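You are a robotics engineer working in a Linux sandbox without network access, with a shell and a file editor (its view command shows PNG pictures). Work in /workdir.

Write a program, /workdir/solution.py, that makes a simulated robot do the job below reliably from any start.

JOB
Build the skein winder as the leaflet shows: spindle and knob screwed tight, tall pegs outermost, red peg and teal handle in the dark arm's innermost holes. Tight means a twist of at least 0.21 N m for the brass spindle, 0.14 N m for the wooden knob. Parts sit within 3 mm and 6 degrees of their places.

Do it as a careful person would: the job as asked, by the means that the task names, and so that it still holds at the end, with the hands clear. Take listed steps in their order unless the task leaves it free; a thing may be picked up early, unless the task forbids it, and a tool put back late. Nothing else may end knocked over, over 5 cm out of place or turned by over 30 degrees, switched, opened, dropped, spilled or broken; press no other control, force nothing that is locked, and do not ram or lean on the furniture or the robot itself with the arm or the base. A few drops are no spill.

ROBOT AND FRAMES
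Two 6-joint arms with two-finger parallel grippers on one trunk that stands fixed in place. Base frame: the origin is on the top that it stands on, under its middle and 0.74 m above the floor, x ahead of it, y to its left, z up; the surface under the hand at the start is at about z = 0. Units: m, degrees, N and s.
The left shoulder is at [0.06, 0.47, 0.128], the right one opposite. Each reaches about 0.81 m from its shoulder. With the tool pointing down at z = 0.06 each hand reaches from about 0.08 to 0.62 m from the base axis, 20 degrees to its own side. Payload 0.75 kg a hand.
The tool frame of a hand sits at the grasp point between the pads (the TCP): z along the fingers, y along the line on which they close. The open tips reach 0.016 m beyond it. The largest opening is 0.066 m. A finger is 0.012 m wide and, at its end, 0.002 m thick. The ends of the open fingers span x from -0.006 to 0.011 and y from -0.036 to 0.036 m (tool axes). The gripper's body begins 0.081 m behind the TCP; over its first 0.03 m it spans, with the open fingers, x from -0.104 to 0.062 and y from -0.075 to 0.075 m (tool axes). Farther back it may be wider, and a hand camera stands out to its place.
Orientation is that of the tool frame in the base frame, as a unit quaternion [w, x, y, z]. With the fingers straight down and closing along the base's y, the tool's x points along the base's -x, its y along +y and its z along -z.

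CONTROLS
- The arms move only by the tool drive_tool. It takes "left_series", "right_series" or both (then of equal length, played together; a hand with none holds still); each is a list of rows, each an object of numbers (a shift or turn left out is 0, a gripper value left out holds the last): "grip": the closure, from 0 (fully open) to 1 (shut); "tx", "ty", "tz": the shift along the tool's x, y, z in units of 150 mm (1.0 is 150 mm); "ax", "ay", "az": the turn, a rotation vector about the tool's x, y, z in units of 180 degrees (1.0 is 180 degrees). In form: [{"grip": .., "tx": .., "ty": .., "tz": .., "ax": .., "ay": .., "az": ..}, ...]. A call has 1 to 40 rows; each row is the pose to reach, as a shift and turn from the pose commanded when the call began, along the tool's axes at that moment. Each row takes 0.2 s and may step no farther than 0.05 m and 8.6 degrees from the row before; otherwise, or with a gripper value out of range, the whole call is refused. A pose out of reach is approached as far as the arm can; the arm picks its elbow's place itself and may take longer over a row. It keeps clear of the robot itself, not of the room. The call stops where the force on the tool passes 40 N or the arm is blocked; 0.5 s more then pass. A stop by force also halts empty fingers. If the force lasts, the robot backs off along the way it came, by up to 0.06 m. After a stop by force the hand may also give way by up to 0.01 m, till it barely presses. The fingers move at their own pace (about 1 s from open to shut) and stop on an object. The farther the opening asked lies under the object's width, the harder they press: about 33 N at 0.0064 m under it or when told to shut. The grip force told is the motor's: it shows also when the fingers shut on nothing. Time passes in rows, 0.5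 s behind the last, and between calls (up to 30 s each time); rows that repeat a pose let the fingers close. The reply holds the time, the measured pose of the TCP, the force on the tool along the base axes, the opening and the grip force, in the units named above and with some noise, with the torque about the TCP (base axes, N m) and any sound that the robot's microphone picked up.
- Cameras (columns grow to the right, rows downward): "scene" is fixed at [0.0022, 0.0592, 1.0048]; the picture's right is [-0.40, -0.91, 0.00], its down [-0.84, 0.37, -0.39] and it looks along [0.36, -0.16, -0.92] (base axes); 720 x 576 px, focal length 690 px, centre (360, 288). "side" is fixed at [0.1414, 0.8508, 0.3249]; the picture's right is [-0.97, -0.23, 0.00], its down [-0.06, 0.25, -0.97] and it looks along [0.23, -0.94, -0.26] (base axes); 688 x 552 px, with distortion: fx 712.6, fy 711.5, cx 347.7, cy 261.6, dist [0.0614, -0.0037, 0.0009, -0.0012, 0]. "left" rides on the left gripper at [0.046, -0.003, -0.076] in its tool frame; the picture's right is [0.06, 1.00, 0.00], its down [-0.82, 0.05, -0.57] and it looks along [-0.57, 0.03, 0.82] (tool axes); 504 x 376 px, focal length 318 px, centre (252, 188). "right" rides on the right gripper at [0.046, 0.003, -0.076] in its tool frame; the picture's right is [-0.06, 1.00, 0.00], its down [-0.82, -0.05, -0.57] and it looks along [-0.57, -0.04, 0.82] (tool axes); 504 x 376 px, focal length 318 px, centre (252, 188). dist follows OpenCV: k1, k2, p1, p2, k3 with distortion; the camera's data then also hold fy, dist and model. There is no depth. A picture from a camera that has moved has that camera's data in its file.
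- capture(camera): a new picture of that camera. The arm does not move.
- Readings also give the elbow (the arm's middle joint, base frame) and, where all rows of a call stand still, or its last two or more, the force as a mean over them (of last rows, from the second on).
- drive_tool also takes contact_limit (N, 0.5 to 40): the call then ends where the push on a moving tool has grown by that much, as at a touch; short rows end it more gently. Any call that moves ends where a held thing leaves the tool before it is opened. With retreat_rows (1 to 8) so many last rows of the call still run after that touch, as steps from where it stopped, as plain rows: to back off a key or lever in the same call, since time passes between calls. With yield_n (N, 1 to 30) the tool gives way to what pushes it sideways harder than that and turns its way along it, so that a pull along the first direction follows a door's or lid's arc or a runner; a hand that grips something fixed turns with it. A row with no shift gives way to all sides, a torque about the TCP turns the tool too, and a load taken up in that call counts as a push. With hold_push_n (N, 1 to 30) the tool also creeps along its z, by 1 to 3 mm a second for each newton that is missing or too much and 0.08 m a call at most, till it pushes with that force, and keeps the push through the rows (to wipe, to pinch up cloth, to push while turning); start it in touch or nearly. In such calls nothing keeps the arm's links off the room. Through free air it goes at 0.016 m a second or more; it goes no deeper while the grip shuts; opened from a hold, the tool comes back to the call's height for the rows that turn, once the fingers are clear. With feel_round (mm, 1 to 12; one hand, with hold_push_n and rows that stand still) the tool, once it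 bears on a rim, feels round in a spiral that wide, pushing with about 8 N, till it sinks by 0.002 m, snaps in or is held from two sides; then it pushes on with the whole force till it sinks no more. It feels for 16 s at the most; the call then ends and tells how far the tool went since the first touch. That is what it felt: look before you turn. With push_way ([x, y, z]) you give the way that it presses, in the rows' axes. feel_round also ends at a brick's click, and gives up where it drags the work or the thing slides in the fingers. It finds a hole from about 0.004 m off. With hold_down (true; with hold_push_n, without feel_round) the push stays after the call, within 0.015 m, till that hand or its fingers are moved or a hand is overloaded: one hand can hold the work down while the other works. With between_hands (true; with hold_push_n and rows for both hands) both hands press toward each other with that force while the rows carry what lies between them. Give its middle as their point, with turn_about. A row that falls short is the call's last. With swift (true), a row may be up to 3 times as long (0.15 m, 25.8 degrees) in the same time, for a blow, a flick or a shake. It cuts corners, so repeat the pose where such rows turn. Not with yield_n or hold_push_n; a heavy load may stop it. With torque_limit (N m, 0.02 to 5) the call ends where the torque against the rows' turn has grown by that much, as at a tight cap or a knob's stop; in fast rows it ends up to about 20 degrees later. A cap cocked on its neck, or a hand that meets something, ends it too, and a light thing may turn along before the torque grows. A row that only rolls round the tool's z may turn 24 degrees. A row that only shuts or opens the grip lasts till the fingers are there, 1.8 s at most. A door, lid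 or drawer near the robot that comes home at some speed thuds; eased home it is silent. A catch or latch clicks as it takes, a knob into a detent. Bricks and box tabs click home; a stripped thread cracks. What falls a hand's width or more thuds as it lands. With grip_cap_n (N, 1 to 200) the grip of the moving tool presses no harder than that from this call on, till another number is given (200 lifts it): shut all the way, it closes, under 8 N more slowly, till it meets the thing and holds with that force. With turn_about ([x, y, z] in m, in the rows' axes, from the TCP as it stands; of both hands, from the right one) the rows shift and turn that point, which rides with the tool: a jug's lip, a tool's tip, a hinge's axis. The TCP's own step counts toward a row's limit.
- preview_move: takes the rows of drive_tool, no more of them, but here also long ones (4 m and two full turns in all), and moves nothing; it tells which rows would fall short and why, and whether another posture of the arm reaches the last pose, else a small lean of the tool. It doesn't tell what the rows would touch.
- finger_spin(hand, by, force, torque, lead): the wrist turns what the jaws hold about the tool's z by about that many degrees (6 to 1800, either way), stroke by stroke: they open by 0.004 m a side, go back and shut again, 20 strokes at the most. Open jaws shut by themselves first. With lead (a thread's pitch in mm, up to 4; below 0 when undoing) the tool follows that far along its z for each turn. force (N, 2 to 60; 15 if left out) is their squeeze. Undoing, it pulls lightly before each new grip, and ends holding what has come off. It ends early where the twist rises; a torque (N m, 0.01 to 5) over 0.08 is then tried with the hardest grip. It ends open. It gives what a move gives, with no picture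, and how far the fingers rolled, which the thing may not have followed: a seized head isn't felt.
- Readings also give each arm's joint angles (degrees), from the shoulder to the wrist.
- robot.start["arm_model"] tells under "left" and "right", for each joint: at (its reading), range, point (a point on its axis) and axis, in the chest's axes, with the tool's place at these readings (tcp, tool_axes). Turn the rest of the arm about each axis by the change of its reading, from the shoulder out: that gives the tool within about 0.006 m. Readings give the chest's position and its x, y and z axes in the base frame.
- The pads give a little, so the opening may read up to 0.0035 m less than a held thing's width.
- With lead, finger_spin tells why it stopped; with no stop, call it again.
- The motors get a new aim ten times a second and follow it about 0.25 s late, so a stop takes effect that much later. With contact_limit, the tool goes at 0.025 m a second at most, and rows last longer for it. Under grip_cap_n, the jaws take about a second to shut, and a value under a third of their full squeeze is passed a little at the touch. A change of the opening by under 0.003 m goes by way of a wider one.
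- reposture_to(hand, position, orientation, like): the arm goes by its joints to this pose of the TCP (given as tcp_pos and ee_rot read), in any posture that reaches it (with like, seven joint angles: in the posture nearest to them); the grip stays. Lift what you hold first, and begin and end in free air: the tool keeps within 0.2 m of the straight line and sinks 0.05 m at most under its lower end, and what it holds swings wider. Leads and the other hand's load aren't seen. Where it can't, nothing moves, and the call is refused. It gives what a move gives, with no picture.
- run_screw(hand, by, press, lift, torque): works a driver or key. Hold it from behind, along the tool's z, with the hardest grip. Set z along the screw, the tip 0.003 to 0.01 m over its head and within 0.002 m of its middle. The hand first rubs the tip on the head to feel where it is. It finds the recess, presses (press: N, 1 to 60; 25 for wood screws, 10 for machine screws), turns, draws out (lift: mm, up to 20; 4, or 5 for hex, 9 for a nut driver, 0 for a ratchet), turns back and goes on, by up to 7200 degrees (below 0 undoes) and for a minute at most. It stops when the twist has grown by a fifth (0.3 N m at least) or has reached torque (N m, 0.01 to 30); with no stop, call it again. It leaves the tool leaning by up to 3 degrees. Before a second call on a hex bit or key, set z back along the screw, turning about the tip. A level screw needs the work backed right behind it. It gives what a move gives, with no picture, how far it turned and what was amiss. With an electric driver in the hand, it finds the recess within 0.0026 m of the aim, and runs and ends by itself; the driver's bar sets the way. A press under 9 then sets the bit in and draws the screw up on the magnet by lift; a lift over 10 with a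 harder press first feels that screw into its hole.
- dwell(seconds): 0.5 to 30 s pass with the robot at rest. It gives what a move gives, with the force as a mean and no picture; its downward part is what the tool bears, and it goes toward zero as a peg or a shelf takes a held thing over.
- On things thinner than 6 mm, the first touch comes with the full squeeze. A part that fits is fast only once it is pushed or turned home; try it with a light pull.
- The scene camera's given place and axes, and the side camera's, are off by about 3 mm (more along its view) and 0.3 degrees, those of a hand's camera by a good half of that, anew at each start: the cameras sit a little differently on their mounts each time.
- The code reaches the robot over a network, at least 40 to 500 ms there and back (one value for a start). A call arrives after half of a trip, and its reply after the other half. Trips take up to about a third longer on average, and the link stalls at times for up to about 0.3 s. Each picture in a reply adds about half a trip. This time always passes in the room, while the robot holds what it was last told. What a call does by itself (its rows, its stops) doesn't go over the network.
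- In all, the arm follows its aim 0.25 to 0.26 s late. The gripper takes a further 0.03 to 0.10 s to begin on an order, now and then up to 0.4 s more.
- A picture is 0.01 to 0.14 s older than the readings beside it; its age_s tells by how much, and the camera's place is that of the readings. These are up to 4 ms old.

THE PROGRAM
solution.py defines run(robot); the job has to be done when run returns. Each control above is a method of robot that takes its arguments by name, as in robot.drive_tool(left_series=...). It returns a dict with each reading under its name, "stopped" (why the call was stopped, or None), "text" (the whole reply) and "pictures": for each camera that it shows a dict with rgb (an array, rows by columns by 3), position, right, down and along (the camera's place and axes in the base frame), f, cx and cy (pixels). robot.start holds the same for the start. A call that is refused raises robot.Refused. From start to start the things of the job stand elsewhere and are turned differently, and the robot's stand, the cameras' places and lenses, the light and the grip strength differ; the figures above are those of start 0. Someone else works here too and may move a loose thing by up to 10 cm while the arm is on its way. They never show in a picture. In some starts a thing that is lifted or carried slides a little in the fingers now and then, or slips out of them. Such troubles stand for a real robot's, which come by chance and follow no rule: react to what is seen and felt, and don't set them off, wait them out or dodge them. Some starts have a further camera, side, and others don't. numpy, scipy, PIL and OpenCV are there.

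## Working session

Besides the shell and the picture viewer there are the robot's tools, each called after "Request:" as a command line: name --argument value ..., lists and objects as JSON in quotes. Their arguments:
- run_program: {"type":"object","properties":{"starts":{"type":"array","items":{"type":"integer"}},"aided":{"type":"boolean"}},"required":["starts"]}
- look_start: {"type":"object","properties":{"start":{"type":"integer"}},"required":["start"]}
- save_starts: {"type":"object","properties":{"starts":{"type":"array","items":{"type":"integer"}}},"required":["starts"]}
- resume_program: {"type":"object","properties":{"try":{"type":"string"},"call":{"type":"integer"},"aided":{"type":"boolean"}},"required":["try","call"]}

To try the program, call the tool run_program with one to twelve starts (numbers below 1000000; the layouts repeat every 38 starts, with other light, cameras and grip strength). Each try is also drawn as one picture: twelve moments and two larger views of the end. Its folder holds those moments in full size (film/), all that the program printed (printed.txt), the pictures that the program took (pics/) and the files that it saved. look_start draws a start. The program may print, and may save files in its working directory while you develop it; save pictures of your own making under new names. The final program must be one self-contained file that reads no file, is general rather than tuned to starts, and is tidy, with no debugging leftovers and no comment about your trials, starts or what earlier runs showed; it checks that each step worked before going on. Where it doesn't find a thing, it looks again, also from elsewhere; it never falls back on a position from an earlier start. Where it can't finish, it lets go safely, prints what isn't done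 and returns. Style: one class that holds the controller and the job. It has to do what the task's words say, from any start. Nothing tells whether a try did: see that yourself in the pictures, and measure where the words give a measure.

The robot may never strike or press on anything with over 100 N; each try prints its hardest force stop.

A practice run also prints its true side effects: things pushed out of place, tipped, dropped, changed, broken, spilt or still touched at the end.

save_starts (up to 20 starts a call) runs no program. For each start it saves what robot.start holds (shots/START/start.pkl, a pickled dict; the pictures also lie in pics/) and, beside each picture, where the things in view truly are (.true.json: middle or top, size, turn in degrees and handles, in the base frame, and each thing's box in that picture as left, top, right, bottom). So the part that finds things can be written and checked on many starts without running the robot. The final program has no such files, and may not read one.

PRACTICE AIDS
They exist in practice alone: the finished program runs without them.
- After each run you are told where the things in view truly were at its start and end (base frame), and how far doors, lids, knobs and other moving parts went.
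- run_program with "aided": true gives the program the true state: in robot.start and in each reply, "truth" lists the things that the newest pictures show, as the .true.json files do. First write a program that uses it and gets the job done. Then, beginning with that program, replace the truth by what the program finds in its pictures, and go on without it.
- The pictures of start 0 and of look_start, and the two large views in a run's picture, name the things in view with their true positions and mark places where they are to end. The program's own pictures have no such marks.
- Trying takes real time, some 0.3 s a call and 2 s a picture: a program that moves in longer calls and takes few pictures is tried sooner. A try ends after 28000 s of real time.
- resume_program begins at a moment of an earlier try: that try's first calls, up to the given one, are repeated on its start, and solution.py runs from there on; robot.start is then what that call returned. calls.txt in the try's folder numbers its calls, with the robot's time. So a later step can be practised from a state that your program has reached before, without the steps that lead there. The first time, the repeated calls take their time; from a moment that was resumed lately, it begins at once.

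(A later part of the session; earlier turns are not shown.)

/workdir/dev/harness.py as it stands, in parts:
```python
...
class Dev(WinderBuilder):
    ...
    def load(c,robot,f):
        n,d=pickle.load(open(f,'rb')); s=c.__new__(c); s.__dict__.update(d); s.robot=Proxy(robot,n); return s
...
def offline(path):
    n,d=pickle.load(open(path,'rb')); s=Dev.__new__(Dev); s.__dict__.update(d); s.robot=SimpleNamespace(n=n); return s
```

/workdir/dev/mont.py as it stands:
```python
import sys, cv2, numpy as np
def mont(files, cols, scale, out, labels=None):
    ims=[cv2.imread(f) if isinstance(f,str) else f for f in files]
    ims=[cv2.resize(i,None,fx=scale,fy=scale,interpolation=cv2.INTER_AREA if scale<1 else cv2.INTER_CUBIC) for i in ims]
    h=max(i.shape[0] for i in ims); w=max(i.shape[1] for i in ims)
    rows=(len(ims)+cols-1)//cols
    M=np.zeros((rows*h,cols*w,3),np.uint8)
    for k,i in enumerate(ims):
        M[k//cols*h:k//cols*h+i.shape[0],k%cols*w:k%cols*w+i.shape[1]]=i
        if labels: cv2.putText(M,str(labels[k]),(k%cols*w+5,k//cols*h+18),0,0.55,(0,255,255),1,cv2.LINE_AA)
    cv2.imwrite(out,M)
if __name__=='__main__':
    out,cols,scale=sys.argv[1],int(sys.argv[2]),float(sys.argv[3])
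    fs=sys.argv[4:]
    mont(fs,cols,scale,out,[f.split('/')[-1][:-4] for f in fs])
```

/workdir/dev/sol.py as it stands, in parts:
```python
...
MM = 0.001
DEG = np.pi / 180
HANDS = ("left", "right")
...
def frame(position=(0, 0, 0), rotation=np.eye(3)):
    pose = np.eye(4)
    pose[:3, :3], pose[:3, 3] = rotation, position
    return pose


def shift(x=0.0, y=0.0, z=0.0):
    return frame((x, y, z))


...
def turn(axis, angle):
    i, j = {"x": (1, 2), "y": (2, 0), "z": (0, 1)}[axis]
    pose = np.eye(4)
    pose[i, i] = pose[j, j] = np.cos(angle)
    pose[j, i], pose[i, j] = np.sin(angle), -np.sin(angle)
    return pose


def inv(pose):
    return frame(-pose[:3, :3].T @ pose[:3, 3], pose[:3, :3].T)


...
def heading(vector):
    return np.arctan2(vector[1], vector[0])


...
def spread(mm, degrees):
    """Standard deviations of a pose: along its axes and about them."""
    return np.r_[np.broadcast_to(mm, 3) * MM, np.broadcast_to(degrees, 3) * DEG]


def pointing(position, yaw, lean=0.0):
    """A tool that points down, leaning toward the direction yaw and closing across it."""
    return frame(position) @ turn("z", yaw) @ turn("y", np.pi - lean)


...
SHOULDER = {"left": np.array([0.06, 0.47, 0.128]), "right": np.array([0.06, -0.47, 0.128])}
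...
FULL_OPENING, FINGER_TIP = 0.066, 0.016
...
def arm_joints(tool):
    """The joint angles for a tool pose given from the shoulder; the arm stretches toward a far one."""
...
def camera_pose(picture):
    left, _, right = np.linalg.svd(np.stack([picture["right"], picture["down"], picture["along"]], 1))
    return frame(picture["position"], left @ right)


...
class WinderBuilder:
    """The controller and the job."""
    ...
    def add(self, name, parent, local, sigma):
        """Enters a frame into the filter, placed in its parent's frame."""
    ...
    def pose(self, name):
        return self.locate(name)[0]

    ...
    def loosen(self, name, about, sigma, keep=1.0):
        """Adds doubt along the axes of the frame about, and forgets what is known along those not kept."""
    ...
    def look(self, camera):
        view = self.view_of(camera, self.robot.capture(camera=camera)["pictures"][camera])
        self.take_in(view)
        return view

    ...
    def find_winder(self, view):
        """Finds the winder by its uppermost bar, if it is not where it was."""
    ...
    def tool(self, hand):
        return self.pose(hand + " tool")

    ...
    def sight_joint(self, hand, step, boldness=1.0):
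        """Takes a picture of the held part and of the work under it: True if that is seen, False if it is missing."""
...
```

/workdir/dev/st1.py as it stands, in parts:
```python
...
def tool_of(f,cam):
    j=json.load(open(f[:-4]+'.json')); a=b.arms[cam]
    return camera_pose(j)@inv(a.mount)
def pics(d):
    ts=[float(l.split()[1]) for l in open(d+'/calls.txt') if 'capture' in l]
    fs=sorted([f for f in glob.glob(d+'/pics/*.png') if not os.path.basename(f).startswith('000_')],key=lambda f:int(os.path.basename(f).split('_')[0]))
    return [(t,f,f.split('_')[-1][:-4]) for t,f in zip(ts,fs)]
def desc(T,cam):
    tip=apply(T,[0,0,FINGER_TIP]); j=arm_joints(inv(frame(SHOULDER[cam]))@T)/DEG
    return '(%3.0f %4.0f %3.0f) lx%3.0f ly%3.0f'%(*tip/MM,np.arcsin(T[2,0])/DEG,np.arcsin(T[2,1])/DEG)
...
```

View /workdir/dev/v.png

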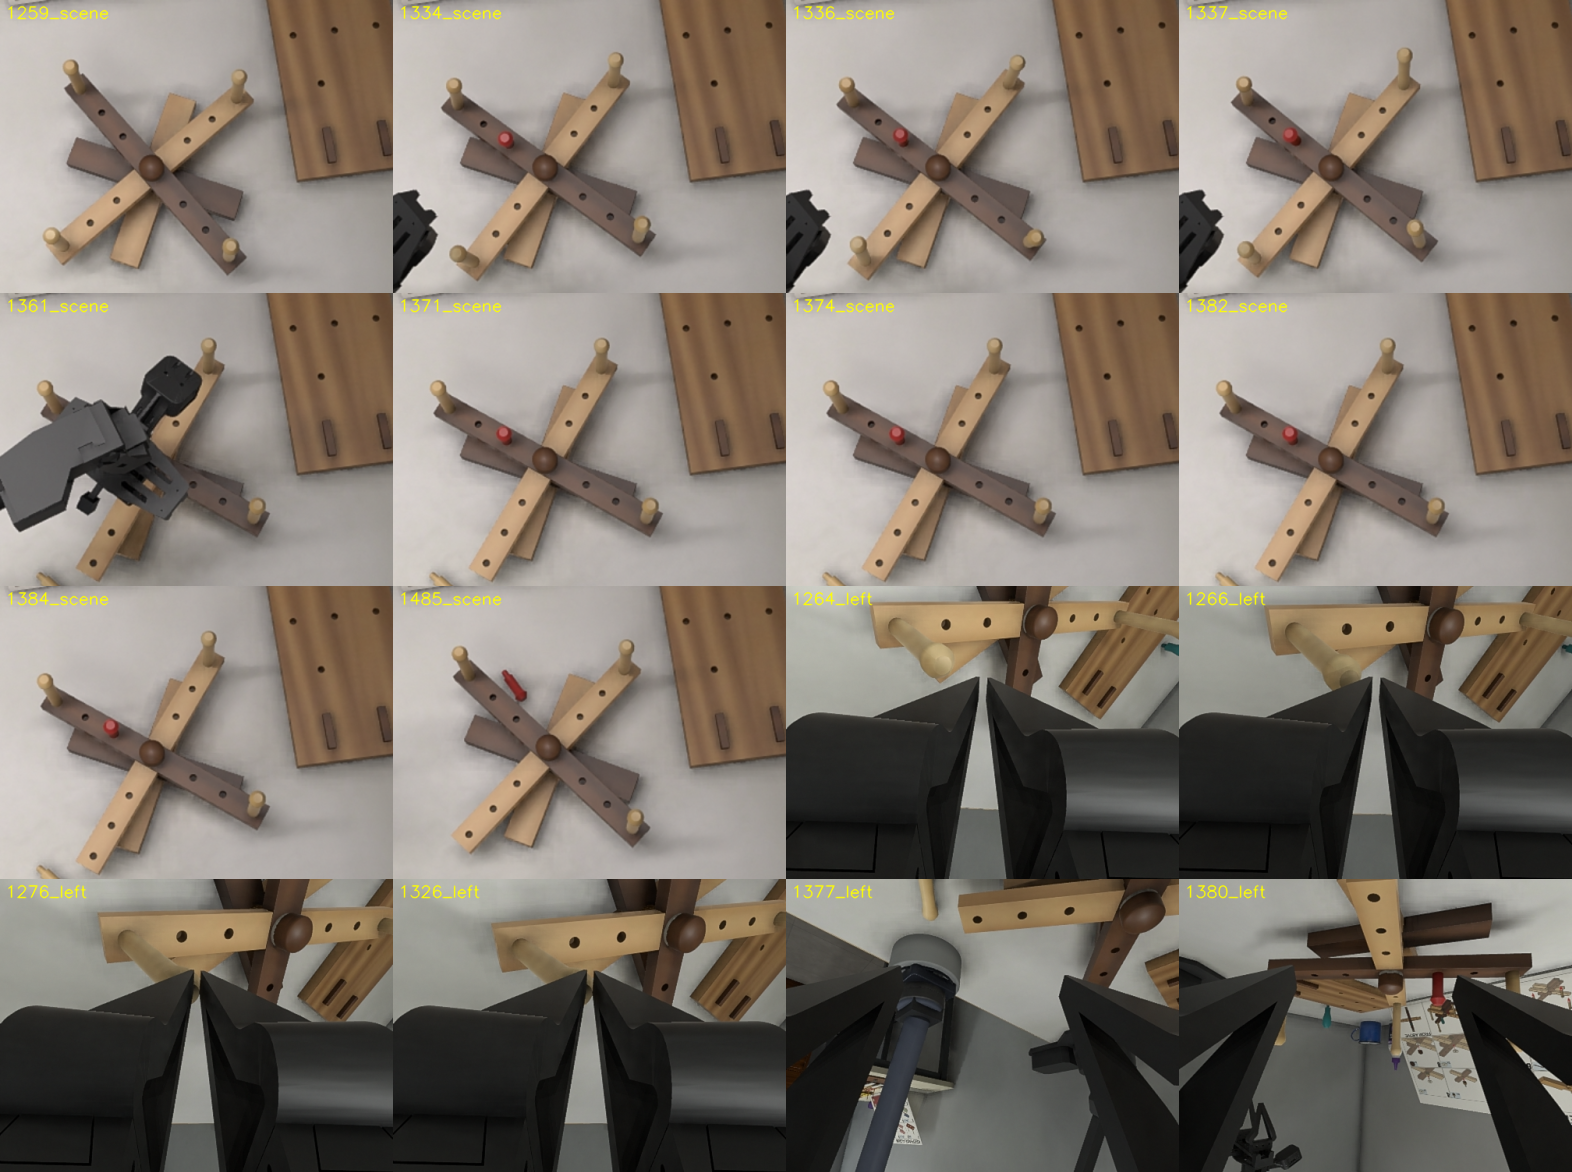

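```bash
cd /workdir/dev; cat > st2.py <<'EOF'
from st1 import *
def show(run,t0,t1,cams):
    print(run)
    for t,f,c in pics('/workdir/runs/'+run):
        if t0<=t<=t1 and c in cams:
            T=tool_of(f,c); j=arm_joints(inv(frame(SHOULDER[c]))@T)/DEG
            print('  %.0f %s %s yaw%4.0f J%s'%(t,c[0],desc(T,c),heading(-T[:3,0])/DEG,j.round(0)))
show('047_start1098',1199,1345,HANDS)
show('047_start1088',1650,1751,HANDS)
show('047_start1079',1757,1936,['left'])
show('047_start1091',1190,1260,HANDS)
import pickle
S=pickle.load(open('/workdir/shots/0/start.pkl','rb'))
print([j['range'] for j in S['arm_model']['right']['joints']] if 'joints' in S['arm_model']['right'] else S['arm_model']['right'])
EOF
python3 st2.py; stat -c '%y %n' /workdir/runs/047_start*/calls.txt | cut -c12-19,50-; stat -c '%y %n' /workdir/runs/047_start*/pics/000_scene.png | cut -c12-19,50-; python3 - <<'EOF'
import cv2,glob
from mont import mont
d='/workdir/runs/047_start1079/pics/'
ims=[];lab=[]
for n in ['1387_left','1389_left','1392_left','1395_left','1411_left','1431_left','1474_left','1479_left']:
    ims.append(cv2.imread(d+n+'.png')); lab.append(n)
mont(ims,4,0.78,'v.png',lab)
EOF
sed -n 1328,1375p /workdir/runs/047_start1079/calls.txt | tr '\n' ';'
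```

```text
047_start1098
  1202 r (389 -254  80) lx-12 ly  2 yaw  -1 J[ 37.   5. 111.  -7.  54.  41.]
  1211 r (393 -257  86) lx-11 ly  1 yaw  -1 J[ 36.   5. 110.  -7.  56.  40.]
  1224 l (319   -3  99) lx-61 ly -3 yaw-121 J[-41.  36.  80. -65.  75. 109.]
  1226 l (313  -10  76) lx-60 ly -2 yaw-121 J[-42.  38.  82. -65.  72. 111.]
  1235 l (321   -7  64) lx-61 ly -3 yaw-119 J[-41.  40.  81. -66.  72. 112.]
  1244 r (185   81 133) lx -6 ly  3 yaw  45 J[78. 41. 43. -1. 89. 33.]
  1246 r (188   80 112) lx -8 ly  4 yaw  44 J[77. 38. 51. -1. 82. 33.]
  1280 r (200   93  98) lx -9 ly  7 yaw  35 J[76. 40. 52. -1. 77. 41.]
  1295 r (186   78  93) lx -6 ly  3 yaw  44 J[77. 40. 52. -1. 82. 33.]
  1302 r (170   68  94) lx -0 ly  2 yaw  51 J[78. 42. 48.  2. 89. 26.]
  1308 r (153   57 121) lx  5 ly  2 yaw  58 J[ 78.  44.  39.   4. 100.  21.]
  1311 r (153   49 117) lx 10 ly  3 yaw  62 J[ 78.  48.  34.   6. 107.  17.]
  1333 r (151   51  96) lx 12 ly  3 yaw  62 J[ 78.  50.  33.   6. 107.  17.]
  1340 r (149   31 114) lx 12 ly  2 yaw  62 J[ 78.  43.  43.   6. 104.  17.]
  1342 r (145   23  93) lx 24 ly  2 yaw  64 J[ 77.  58.  22.   9. 123.  17.]
047_start1088
  1657 r (164  -99 173) lx -2 ly  2 yaw -93 J[ 76.   7.  89.  -2.  86. 169.]
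  1660 r (163  -92 162) lx -3 ly  3 yaw -94 J[ 77.   8.  89.  -3.  85. 171.]
  1696 r (161  -90 142) lx -5 ly  3 yaw -95 J[ 77.  11.  89.  -3.  84. 173.]
  1700 r (162  -90 160) lx -5 ly  3 yaw -96 J[ 77.  10.  87.  -3.  87. 173.]
  1702 r (158  -83 157) lx -6 ly  5 yaw -96 J[ 79.  12.  85.  -6.  89. 175.]
  1743 r (162  -84 138) lx-11 ly  4 yaw -94 J[ 78.  16.  84.  -6.  91. 173.]
  1750 r (196    3 167) lx-12 ly  5 yaw -99 J[ 76.  41.  36.  -6. 114. 173.]
047_start1079
  1765 l (133   78 135) lx-44 ly  3 yaw -51 J[-97.  -6. 125.  52.  45. -82.]
  1785 l (106  120  55) lx-12 ly -0 yaw -85 J[-82.  -1. 124.  -1.  45.   4.]
  1788 l (113  104  54) lx-12 ly -1 yaw -84 J[-81.   2. 120.  -2.  45.   4.]
  1825 l (116   79  43) lx -5 ly  2 yaw  39 J[ -83.   17.  100.    3.   67. -124.]
  1828 l (117   81  27) lx -5 ly  3 yaw  39 J[ -83.   19.  101.    3.   65. -124.]
  1843 l (144   92  26) lx -6 ly  4 yaw  43 J[ -79.   19.  101.    3.   66. -124.]
  1847 l (246  204  32) lx -0 ly  1 yaw  -1 J[-56.   5. 121.   1.  55. -56.]
  1849 l (248  203  12) lx -2 ly  1 yaw  -1 J[-56.   7. 123.   3.  50. -57.]
  1862 l (246  205  38) lx -1 ly  2 yaw  -1 J[-56.   4. 121.   3.  56. -57.]
  1866 l (223  231  60) lx-13 ly -1 yaw -58 J[-55. -13. 136.  -2.  44.   5.]
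  1877 l (215  215  47) lx-42 ly  4 yaw  -2 J[ -88.    1.  136.   51.   59. -121.]
  1880 l (232  213  29) lx-42 ly  3 yaw  -2 J[ -84.    4.  137.   56.   54. -124.]
  1893 l (253  218  41) lx-41 ly  3 yaw  -2 J[ -79.    2.  136.   55.   53. -119.]
  1900 l (260  239  86) lx 50 ly -2 yaw  -4 J[-32.  23.  98. -25. 103. -25.]
  1902 l (259  241  66) lx 49 ly -3 yaw  -5 J[-32.  25. 100. -25.  99. -23.]
  1916 l (278  242 120) lx 49 ly -3 yaw  -5 J[-30.  22.  92. -25. 109. -27.]
  1922 l (241  267 161) lx  2 ly -1 yaw -51 J[-47. -14. 115.  -1.  81.   4.]
  1925 l (259  244 137) lx  3 ly -1 yaw -46 J[-48.  -7. 112.  -1.  78.  -2.]
  1929 l (261  243 113) lx  3 ly -1 yaw -46 J[-48.  -5. 116.  -1.  72.  -2.]
  1935 l (259  246 118) lx  3 ly -1 yaw -46 J[-48.  -6. 116.  -1.  73.  -2.]
047_start1091
  1201 l (312   24  97) lx-61 ly -4 yaw-138 J[-40.  44.  65. -57.  95. 111.]
  1204 l (309   20  80) lx-61 ly -3 yaw-139 J[-40.  45.  67. -57.  92. 114.]
  1212 l (317   24  66) lx-62 ly -4 yaw-137 J[-39.  48.  66. -58.  93. 115.]
  1221 r (168   90 130) lx-14 ly -1 yaw  82 J[79. 34. 56. -1. 76. -3.]
  1223 r (178   91 118) lx-12 ly  3 yaw  80 J[76. 37. 53.  4. 78. -5.]
  1253 r (178   92  96) lx-10 ly  4 yaw  80 J[77. 40. 53.  4. 78. -5.]
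  1258 r (178   90 164) lx-10 ly  3 yaw  80 J[77. 41. 36.  4. 93. -3.]
{'at': [25.39, -13.89, 0.0, 95.84, -0.16, 98.76, 25.19], 'range': [[-175.0, 175.0], [-104.0, 70.0], [0.0, 0.0], [2.0, 178.0], [-175.0, 175.0], [-105.0, 126.0], [-175.0, 175.0]], 'point': [[0.06, -0.47, -0.048], [0.06, -0.47, 0.0], [0.06, -0.47, 0.0], [0.0472, -0.4761, 0.3056], [0.2261, -0.3912, 0.3336], [0.3155, -0.3487, 0.3476], [0.3145, -0.3495, 0.2428]], 'axis': [[0.0, 0.0, 1.0], [-0.4288, 0.9034, 0.0], [0.0, 0.0, 0.0], [-0.4288, 0.9034, 0.0], [0.8945, 0.4246, 0.14], [-0.4285, 0.9035, -0.0027], [-0.0101, -0.0078, -0.9999]], 'slides': [False, False, False, False, False, False, False], 'tcp': [0.3136, -0.3503, 0.1478], 'tool_axes': [[-1.0, -0.0023, 0.0094], [-0.0024, 1.0, -0.0078], [-0.0093, -0.0078, -0.9999]]}
00:00:00/047_start1066/calls.txt
00:00:00/047_start1067/calls.txt
00:00:00/047_start1071/calls.txt
00:00:00/047_start1073/calls.txt
00:00:00/047_start1076/calls.txt
00:00:00/047_start1079/calls.txt
00:00:00/047_start1083/calls.txt
00:00:00/047_start1084/calls.txt
00:00:00/047_start1088/calls.txt
00:00:00/047_start1091/calls.txt
00:00:00/047_start1098/calls.txt
00:00:00/047_start1101/calls.txt
00:00:00/047_start1066/pics/000_scene.png
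00:00:00/047_start1067/pics/000_scene.png
00:00:00/047_start1071/pics/000_scene.png
00:00:00/047_start1073/pics/000_scene.png
00:00:00/047_start1076/pics/000_scene.png
00:00:00/047_start1079/pics/000_scene.png
00:00:00/047_start1083/pics/000_scene.png
00:00:00/047_start1084/pics/000_scene.png
00:00:00/047_start1088/pics/000_scene.png
00:00:00/047_start1091/pics/000_scene.png
00:00:00/047_start1098/pics/000_scene.png
00:00:00/047_start1101/pics/000_scene.png
1328 1785.4 s capture;1329 1787.9 s drive_tool;1330 1788.1 s capture;1331 1823.1 s drive_tool;1332 1824.8 s drive_tool;1333 1824.9 s capture;1334 1826.6 s drive_tool;1335 1827.9 s drive_tool;1336 1828.0 s capture;1337 1829.4 s drive_tool;1338 1830.7 s drive_tool;1339 1831.5 s drive_tool;1340 1832.3 s drive_tool;1341 1833.2 s drive_tool;1342 1834.0 s drive_tool;1343 1834.9 s drive_tool;1344 1835.7 s drive_tool;1345 1836.5 s drive_tool;1346 1837.4 s drive_tool;1347 1838.2 s drive_tool;1348 1839.0 s drive_tool;1349 1839.8 s drive_tool;1350 1841.3 s drive_tool;1351 1843.3 s drive_tool;1352 1843.4 s capture;1353 1846.8 s drive_tool;1354 1846.9 s capture;1355 1848.9 s drive_tool;1356 1849.0 s capture;1357 1850.0 s drive_tool;1358 1850.8 s drive_tool;1359 1851.7 s drive_tool;1360 1852.5 s drive_tool;1361 1853.3 s drive_tool;1362 1854.3 s drive_tool;1363 1855.1 s drive_tool;1364 1856.0 s drive_tool;1365 1856.8 s drive_tool;1366 1858.0 s drive_tool;1367 1858.9 s drive_tool;1368 1860.3 s drive_tool;1369 1862.3 s drive_tool;1370 1862.5 s capture;1371 1865.5 s drive_tool;1372 1865.6 s capture;1373 1875.4 s drive_tool;1374 1876.8 s drive_tool;1375 1876.9 s capture;
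```

View /workdir/dev/v.png

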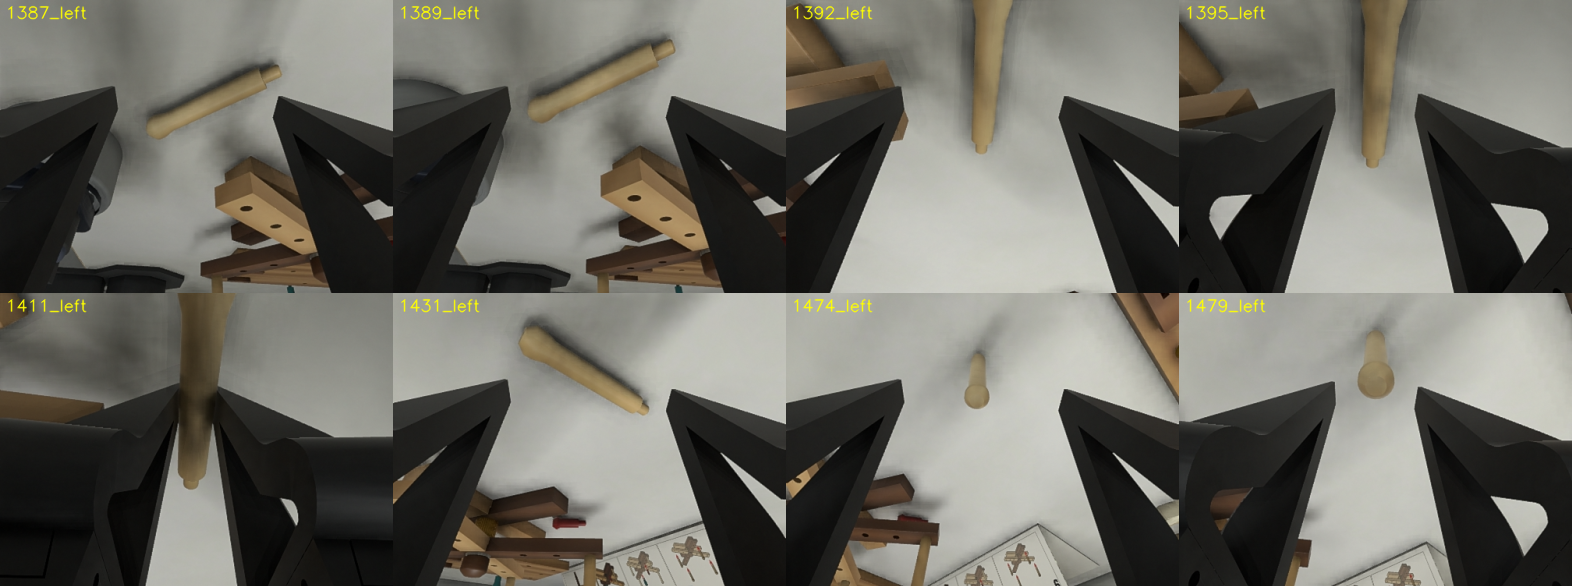

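```bash
cd /workdir/dev; cat > rp5.py <<'EOF'
from st1 import *
import time
def pic(f):
    j=json.load(open(f[:-4]+'.json')); j['rgb']=cv2.imread(f)[...,::-1].copy(); return j
def winder(site,yaw,armyaw):
    b=offline('/workdir/runs/046_start1046/state_dark_arm.pkl'); b.log=lambda *a:None; b.cramped=set()
    b.add('foot',None,shift(*site)@turn('z',yaw*DEG),spread((3,3,.1),(.05,.05,1)))
    b.add('pale arm','spindle',shift(z=.041)@turn('z',armyaw*DEG-heading(b.pose('spindle')[:3,0])),spread(.3,(1,1,3)))
    for s in b.steps[6:8]:
        b.add(s.part,s.on,s.place,spread(.3,.3)); b.built.append(s.part)
    return b
def pose_arm(b,cam,P,opening):
    arm=b.arms[cam]; arm.reading=arm.bias@camera_pose(P)@inv(arm.mount); arm.joints=arm_joints(inv(frame(SHOULDER[cam]))@arm.reading); arm.opening=opening; arm.aim=arm.reading
if __name__=='__main__':
  d='/workdir/runs/047_start1098/pics/'
  for seed in range(3):
    b=winder((.258,.011),18,119+seed*2)
    b.add('board',None,shift(.343,-.256)@turn('z',1*DEG),spread(3,1))
    step=b.steps[8]; step.on,step.place='pale arm',shift(.135,0,.005)
    ot=b.track
    def tr(view,name,bold=1.0):
        h=heading(b.pose('pale arm')[:3,0]); r=ot(view,name,bold); f=getattr(view,'fits',{}).get(name)
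        if f: print('     ',name,bold,r,'sc%.2f sur%.0f sh%.2f n%d'%(f.score,getattr(f,'sur',0),f.share,f.count),'dyaw %.1f'%((heading(b.pose('pale arm')[:3,0])-h)/DEG))
        return r
    b.track=tr; b.look=lambda c:WinderBuilder.look(b,c)
    for k,n in enumerate(['897_scene','917_right','917_right','919_right']):
        cam=n.split('_')[1]; P=pic(d+n+'.png'); b.robot.capture=lambda camera:{'pictures':{camera:P}}
        print(n)
        if cam=='scene':
            b.loosen('scene',b.pose('scene'),spread(3,.3)); b.find_winder(b.look('scene')); continue
        pose_arm(b,cam,P,.013)
        if k==1:
            b.add('tall peg 1','right tool',inv(pointing((0,0,.052),0,-12*DEG)@shift(z=.007-FINGER_TIP)),spread(2,2)); b.arms['right'].holds='tall peg 1'
            b.loosen('right tool',b.tool('right'),spread(12,2))
        print('  ->',b.sight_joint('right',step), ((b.pose('tall peg 1')-b.pose(step.on)@step.place)[:3,3]/MM).round(1))
EOF
timeout 100 python3 rp5.py
```

```text
897_scene
      dark arm 1.0 False sc0.16 sur65 sh0.87 n174 dyaw 0.0
      pale arm 1.0 False sc0.21 sur58 sh0.90 n182 dyaw 0.0
      board 1.0 False sc0.10 sur3 sh0.84 n150 dyaw 0.0
      foot 1.0 False sc0.18 sur19 sh0.42 n70 dyaw 0.0
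      cross foot 1.0 None sc0.18 sur3 sh0.32 n47 dyaw 0.0
      handle 1.0 False sc0.00 sur0 sh1.00 n43 dyaw 0.0
      tall peg 1 1.0 True sc0.47 sur13 sh0.60 n28 dyaw 0.0
      tall peg 2 1.0 False sc0.21 sur19 sh0.84 n43 dyaw 0.0
      tall peg 4 1.0 False sc0.36 sur18 sh0.83 n40 dyaw 0.0
      tall peg 3 1.0 False sc0.25 sur67 sh0.67 n34 dyaw 0.0
      knob 1.0 False sc0.22 sur9 sh0.96 n30 dyaw 0.0
      dark arm 1.0 False sc0.11 sur7 sh0.91 n200 dyaw 0.0
      pale arm 1.0 False sc0.11 sur3 sh0.74 n173 dyaw 0.0
      board 1.0 False sc0.08 sur8 sh0.75 n151 dyaw 0.0
      foot 1.0 None sc0.19 sur10 sh0.38 n63 dyaw 0.0
      handle 1.0 False sc0.00 sur0 sh1.00 n45 dyaw 0.0
      tall peg 2 1.0 False sc0.19 sur18 sh0.84 n42 dyaw 0.0
      tall peg 4 1.0 False sc0.39 sur19 sh0.83 n39 dyaw 0.0
      tall peg 3 1.0 False sc0.26 sur65 sh0.67 n33 dyaw 0.0
      knob 1.0 False sc0.27 sur12 sh0.94 n28 dyaw 0.0
      pale arm 1.0 True sc0.76 sur12 sh0.86 n186 dyaw -0.1
      dark arm 1.0 True sc0.73 sur10 sh0.87 n176 dyaw 0.2
      board 1.0 False sc0.07 sur7 sh0.72 n141 dyaw 0.0
      cross foot 1.0 True sc0.73 sur6 sh0.28 n45 dyaw -0.1
      handle 1.0 False sc0.00 sur0 sh1.00 n41 dyaw 0.0
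      foot 1.0 True sc0.74 sur4 sh0.31 n47 dyaw -0.0
      tall peg 2 1.0 False sc0.23 sur16 sh0.84 n41 dyaw 0.0
      tall peg 3 1.0 False sc0.24 sur30 sh0.84 n41 dyaw 0.0
      tall peg 1 1.0 False sc0.43 sur3 sh0.77 n39 dyaw 0.0
      tall peg 4 1.0 False sc0.36 sur21 sh0.84 n41 dyaw 0.0
      knob 1.0 True sc0.79 sur3 sh1.00 n32 dyaw -0.0
      board 1.0 False sc0.09 sur8 sh0.72 n142 dyaw 0.0
      handle 1.0 False sc0.00 sur0 sh1.00 n41 dyaw 0.0
      tall peg 2 1.0 False sc0.23 sur19 sh0.84 n43 dyaw 0.0
      tall peg 3 1.0 False sc0.26 sur28 sh0.84 n41 dyaw 0.0
      tall peg 1 1.0 False sc0.38 sur2 sh0.77 n42 dyaw 0.0
      tall peg 4 1.0 False sc0.40 sur17 sh0.83 n39 dyaw 0.0
917_right
      dark arm 1.0 None sc0.11 sur17 sh0.22 n96 dyaw 0.0
      tall peg 1 1.0 False sc0.33 sur67 sh0.83 n113 dyaw 0.0
      foot 1.0 None sc0.14 sur1 sh0.17 n40 dyaw 0.0
      cross foot 1.0 None sc0.05 sur0 sh0.10 n26 dyaw 0.0
      pale arm 1.0 None sc0.17 sur4 sh0.07 n43 dyaw 0.0
      tall peg 1 2 True sc0.73 sur2 sh0.68 n121 dyaw 0.0
      dark arm 4.0 None sc0.54 sur56 sh0.16 n84 dyaw 0.0
      pale arm 4.0 None sc0.14 sur50 sh0.28 n147 dyaw 0.0
      cross foot 4.0 None sc0.08 sur0 sh0.09 n24 dyaw 0.0
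      foot 4.0 None sc0.19 sur85 sh0.10 n28 dyaw 0.0
  -> None [-148.2  -46.8   41.6]
917_right
      dark arm 1.0 None sc0.10 sur22 sh0.19 n88 dyaw 0.0
      tall peg 1 1.0 True sc0.73 sur0 sh0.68 n121 dyaw -0.0
      foot 1.0 None sc0.09 sur5 sh0.17 n39 dyaw 0.0
      cross foot 1.0 None sc0.04 sur1 sh0.09 n23 dyaw 0.0
      pale arm 1.0 None sc0.07 sur5 sh0.09 n52 dyaw 0.0
      dark arm 4.0 None sc0.14 sur22 sh0.23 n114 dyaw 0.0
      pale arm 4.0 None sc0.05 sur3 sh0.08 n49 dyaw 0.0
      cross foot 4.0 None sc0.13 sur2 sh0.05 n12 dyaw 0.0
      foot 4.0 False sc0.11 sur47 sh0.48 n144 dyaw 0.0
  -> None [-148.2  -46.8   41.6]
919_right
      tall peg 1 1.0 True sc0.75 sur0 sh0.70 n124 dyaw 0.0
      dark arm 1.0 None sc0.11 sur7 sh0.22 n118 dyaw 0.0
      foot 1.0 None sc0.13 sur22 sh0.12 n37 dyaw 0.0
      cross foot 1.0 None sc0.05 sur0 sh0.07 n19 dyaw 0.0
      dark arm 4.0 True sc0.75 sur13 sh0.07 n51 dyaw 24.4
  -> True [-89.7 -54.7  21. ]
897_scene
      dark arm 1.0 False sc0.15 sur37 sh0.97 n198 dyaw 0.0
      pale arm 1.0 False sc0.17 sur16 sh0.88 n185 dyaw 0.0
      board 1.0 False sc0.10 sur3 sh0.84 n150 dyaw 0.0
      foot 1.0 None sc0.16 sur39 sh0.39 n63 dyaw 0.0
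      cross foot 1.0 None sc0.19 sur23 sh0.31 n48 dyaw 0.0
      handle 1.0 False sc0.00 sur0 sh1.00 n43 dyaw 0.0
      tall peg 1 1.0 True sc0.47 sur13 sh0.60 n28 dyaw 0.0
      tall peg 2 1.0 False sc0.21 sur19 sh0.84 n43 dyaw 0.0
      tall peg 4 1.0 False sc0.36 sur18 sh0.83 n40 dyaw 0.0
      tall peg 3 1.0 False sc0.25 sur67 sh0.67 n34 dyaw 0.0
      knob 1.0 False sc0.22 sur9 sh0.96 n30 dyaw 0.0
      dark arm 1.0 False sc0.11 sur22 sh0.87 n182 dyaw 0.0
      pale arm 1.0 False sc0.14 sur7 sh0.75 n171 dyaw 0.0
      board 1.0 False sc0.08 sur8 sh0.75 n151 dyaw 0.0
      handle 1.0 False sc0.00 sur0 sh1.00 n45 dyaw 0.0
      tall peg 2 1.0 False sc0.19 sur18 sh0.84 n41 dyaw 0.0
      tall peg 4 1.0 False sc0.36 sur97 sh0.84 n37 dyaw 0.0
      tall peg 3 1.0 False sc0.29 sur65 sh0.67 n34 dyaw 0.0
      knob 1.0 False sc0.19 sur8 sh1.00 n33 dyaw 0.0
      dark arm 1.0 True sc0.71 sur11 sh0.88 n183 dyaw 0.3
      pale arm 1.0 True sc0.79 sur11 sh0.86 n185 dyaw -0.3
      board 1.0 False sc0.07 sur7 sh0.72 n137 dyaw 0.0
      cross foot 1.0 True sc0.55 sur9 sh0.31 n48 dyaw -0.1
      handle 1.0 False sc0.00 sur0 sh1.00 n42 dyaw 0.0
      foot 1.0 True sc0.75 sur11 sh0.31 n46 dyaw -0.0
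      tall peg 2 1.0 False sc0.21 sur16 sh0.84 n41 dyaw 0.0
      tall peg 3 1.0 False sc0.22 sur25 sh0.84 n41 dyaw 0.0
      tall peg 1 1.0 False sc0.45 sur3 sh0.77 n37 dyaw 0.0
      tall peg 4 1.0 False sc0.34 sur16 sh0.84 n41 dyaw 0.0
      knob 1.0 True sc0.79 sur4 sh1.00 n32 dyaw -0.0
      second washer 1.0 True sc0.77 sur12 sh0.21 n12 dyaw -0.0
      board 1.0 False sc0.07 sur2 sh0.73 n144 dyaw 0.0
      handle 1.0 False sc0.00 sur0 sh1.00 n44 dyaw 0.0
      tall peg 2 1.0 False sc0.22 sur19 sh0.84 n43 dyaw 0.0
      tall peg 3 1.0 False sc0.22 sur32 sh0.68 n35 dyaw 0.0
      tall peg 1 1.0 False sc0.36 sur7 sh0.81 n40 dyaw 0.0
      tall peg 4 1.0 False sc0.33 sur13 sh0.84 n39 dyaw 0.0
917_right
      dark arm 1.0 None sc0.12 sur19 sh0.23 n113 dyaw 0.0
      tall peg 1 1.0 False sc0.14 sur43 sh0.85 n82 dyaw 0.0
      foot 1.0 None sc0.09 sur5 sh0.17 n40 dyaw 0.0
      cross foot 1.0 None sc0.09 sur1 sh0.09 n22 dyaw 0.0
      pale arm 1.0 None sc0.07 sur2 sh0.06 n44 dyaw 0.0
      tall peg 1 2 True sc0.73 sur2 sh0.68 n123 dyaw 0.0
      dark arm 4.0 None sc0.13 sur18 sh0.24 n121 dyaw 0.0
      pale arm 4.0 None sc0.14 sur51 sh0.27 n140 dyaw 0.0
      foot 4.0 False sc0.07 sur42 sh0.51 n147 dyaw 0.0
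  -> None [-149.2  -46.5   41.3]
917_right
      tall peg 1 1.0 True sc0.73 sur0 sh0.68 n121 dyaw -0.0
      dark arm 1.0 None sc0.13 sur11 sh0.23 n115 dyaw 0.0
      foot 1.0 None sc0.07 sur5 sh0.16 n39 dyaw 0.0
      cross foot 1.0 None sc0.10 sur1 sh0.09 n23 dyaw 0.0
      pale arm 1.0 None sc0.08 sur7 sh0.09 n57 dyaw 0.0
      dark arm 4.0 None sc0.14 sur15 sh0.23 n114 dyaw 0.0
      pale arm 4.0 None sc0.14 sur31 sh0.28 n147 dyaw 0.0
      foot 4.0 None sc0.18 sur43 sh0.10 n30 dyaw 0.0
  -> None [-149.2  -46.5   41.3]
919_right
      tall peg 1 1.0 True sc0.75 sur0 sh0.70 n125 dyaw 0.0
      dark arm 1.0 None sc0.08 sur8 sh0.26 n126 dyaw 0.0
      foot 1.0 None sc0.11 sur23 sh0.10 n33 dyaw 0.0
      cross foot 1.0 None sc0.04 sur0 sh0.07 n21 dyaw 0.0
      dark arm 4.0 True sc0.75 sur13 sh0.07 n50 dyaw 24.4
  -> True [-90.  -54.7  21.3]
897_scene
      dark arm 1.0 False sc0.11 sur21 sh0.95 n189 dyaw 0.0
      pale arm 1.0 False sc0.14 sur17 sh0.85 n179 dyaw 0.0
      board 1.0 False sc0.10 sur3 sh0.84 n150 dyaw 0.0
      foot 1.0 False sc0.19 sur16 sh0.44 n72 dyaw 0.0
      cross foot 1.0 None sc0.16 sur14 sh0.32 n49 dyaw 0.0
      handle 1.0 False sc0.00 sur0 sh1.00 n43 dyaw 0.0
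      tall peg 1 1.0 True sc0.47 sur13 sh0.60 n28 dyaw 0.0
      tall peg 2 1.0 False sc0.21 sur19 sh0.84 n43 dyaw 0.0
      tall peg 4 1.0 False sc0.36 sur18 sh0.83 n40 dyaw 0.0
      tall peg 3 1.0 False sc0.25 sur67 sh0.67 n34 dyaw 0.0
      knob 1.0 False sc0.22 sur9 sh0.96 n30 dyaw 0.0
      dark arm 1.0 False sc0.13 sur19 sh0.88 n189 dyaw 0.0
      pale arm 1.0 False sc0.11 sur6 sh0.75 n169 dyaw 0.0
      board 1.0 False sc0.10 sur8 sh0.75 n150 dyaw 0.0
      foot 1.0 False sc0.18 sur10 sh0.41 n69 dyaw 0.0
      handle 1.0 False sc0.00 sur0 sh1.00 n45 dyaw 0.0
      tall peg 2 1.0 False sc0.23 sur24 sh0.84 n44 dyaw 0.0
      tall peg 4 1.0 False sc0.37 sur26 sh0.83 n41 dyaw 0.0
      tall peg 3 1.0 False sc0.25 sur63 sh0.67 n32 dyaw 0.0
      knob 1.0 False sc0.19 sur9 sh0.96 n32 dyaw 0.0
      pale arm 1.0 True sc0.76 sur12 sh0.86 n185 dyaw -0.1
      dark arm 1.0 True sc0.74 sur10 sh0.88 n178 dyaw 0.2
      board 1.0 False sc0.07 sur9 sh0.72 n144 dyaw 0.0
      cross foot 1.0 None sc0.47 sur16 sh0.31 n49 dyaw 0.0
      foot 1.0 True sc0.74 sur19 sh0.31 n47 dyaw 4.9
      handle 1.0 False sc0.00 sur0 sh1.00 n43 dyaw 0.0
      tall peg 2 1.0 False sc0.18 sur24 sh0.84 n39 dyaw 0.0
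      tall peg 3 1.0 False sc0.26 sur29 sh0.84 n40 dyaw 0.0
      tall peg 1 1.0 False sc0.37 sur4 sh0.75 n37 dyaw 0.0
      tall peg 4 1.0 False sc0.36 sur16 sh0.84 n40 dyaw 0.0
      knob 1.0 True sc0.79 sur4 sh1.00 n32 dyaw -0.0
      second washer 1.0 True sc0.78 sur10 sh0.22 n11 dyaw -0.0
      board 1.0 False sc0.07 sur7 sh0.73 n140 dyaw 0.0
      handle 1.0 False sc0.00 sur0 sh1.00 n42 dyaw 0.0
      tall peg 2 1.0 False sc0.20 sur16 sh0.84 n40 dyaw 0.0
      tall peg 3 1.0 False sc0.24 sur34 sh0.68 n36 dyaw 0.0
      tall peg 1 1.0 True sc0.49 sur3 sh0.62 n32 dyaw 0.0
      tall peg 4 1.0 False sc0.44 sur24 sh0.84 n41 dyaw 0.0
917_right
      tall peg 1 1.0 False sc0.16 sur47 sh0.84 n81 dyaw 0.0
      dark arm 1.0 None sc0.16 sur2 sh0.13 n81 dyaw 0.0
      foot 1.0 None sc0.15 sur5 sh0.20 n44 dyaw 0.0
      cross foot 1.0 None sc0.06 sur0 sh0.10 n26 dyaw 0.0
      pale arm 1.0 None sc0.09 sur3 sh0.10 n55 dyaw 0.0
      tall peg 1 2 True sc0.73 sur0 sh0.68 n121 dyaw 0.0
      dark arm 4.0 None sc0.44 sur47 sh0.07 n45 dyaw 0.0
      pale arm 4.0 None sc0.11 sur4 sh0.10 n56 dyaw 0.0
      cross foot 4.0 None sc0.12 sur8 sh0.12 n33 dyaw 0.0
      foot 4.0 None sc0.17 sur103 sh0.11 n33 dyaw 0.0
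  -> None [-137.4  -47.7   41.4]
917_right
      tall peg 1 1.0 True sc0.73 sur0 sh0.68 n121 dyaw -0.0
      dark arm 1.0 True sc0.52 sur15 sh0.11 n66 dyaw 19.2
      foot 1.0 None sc0.10 sur3 sh0.27 n66 dyaw 0.0
  -> True [-98.9 -61.5  30.6]
919_right
      tall peg 1 1.0 True sc0.75 sur0 sh0.70 n125 dyaw -0.0
      foot 1.0 None sc0.08 sur1 sh0.28 n73 dyaw 0.0
      dark arm 1.0 True sc0.65 sur3 sh0.07 n50 dyaw -0.5
  -> True [-96.2 -63.   12.6]
```

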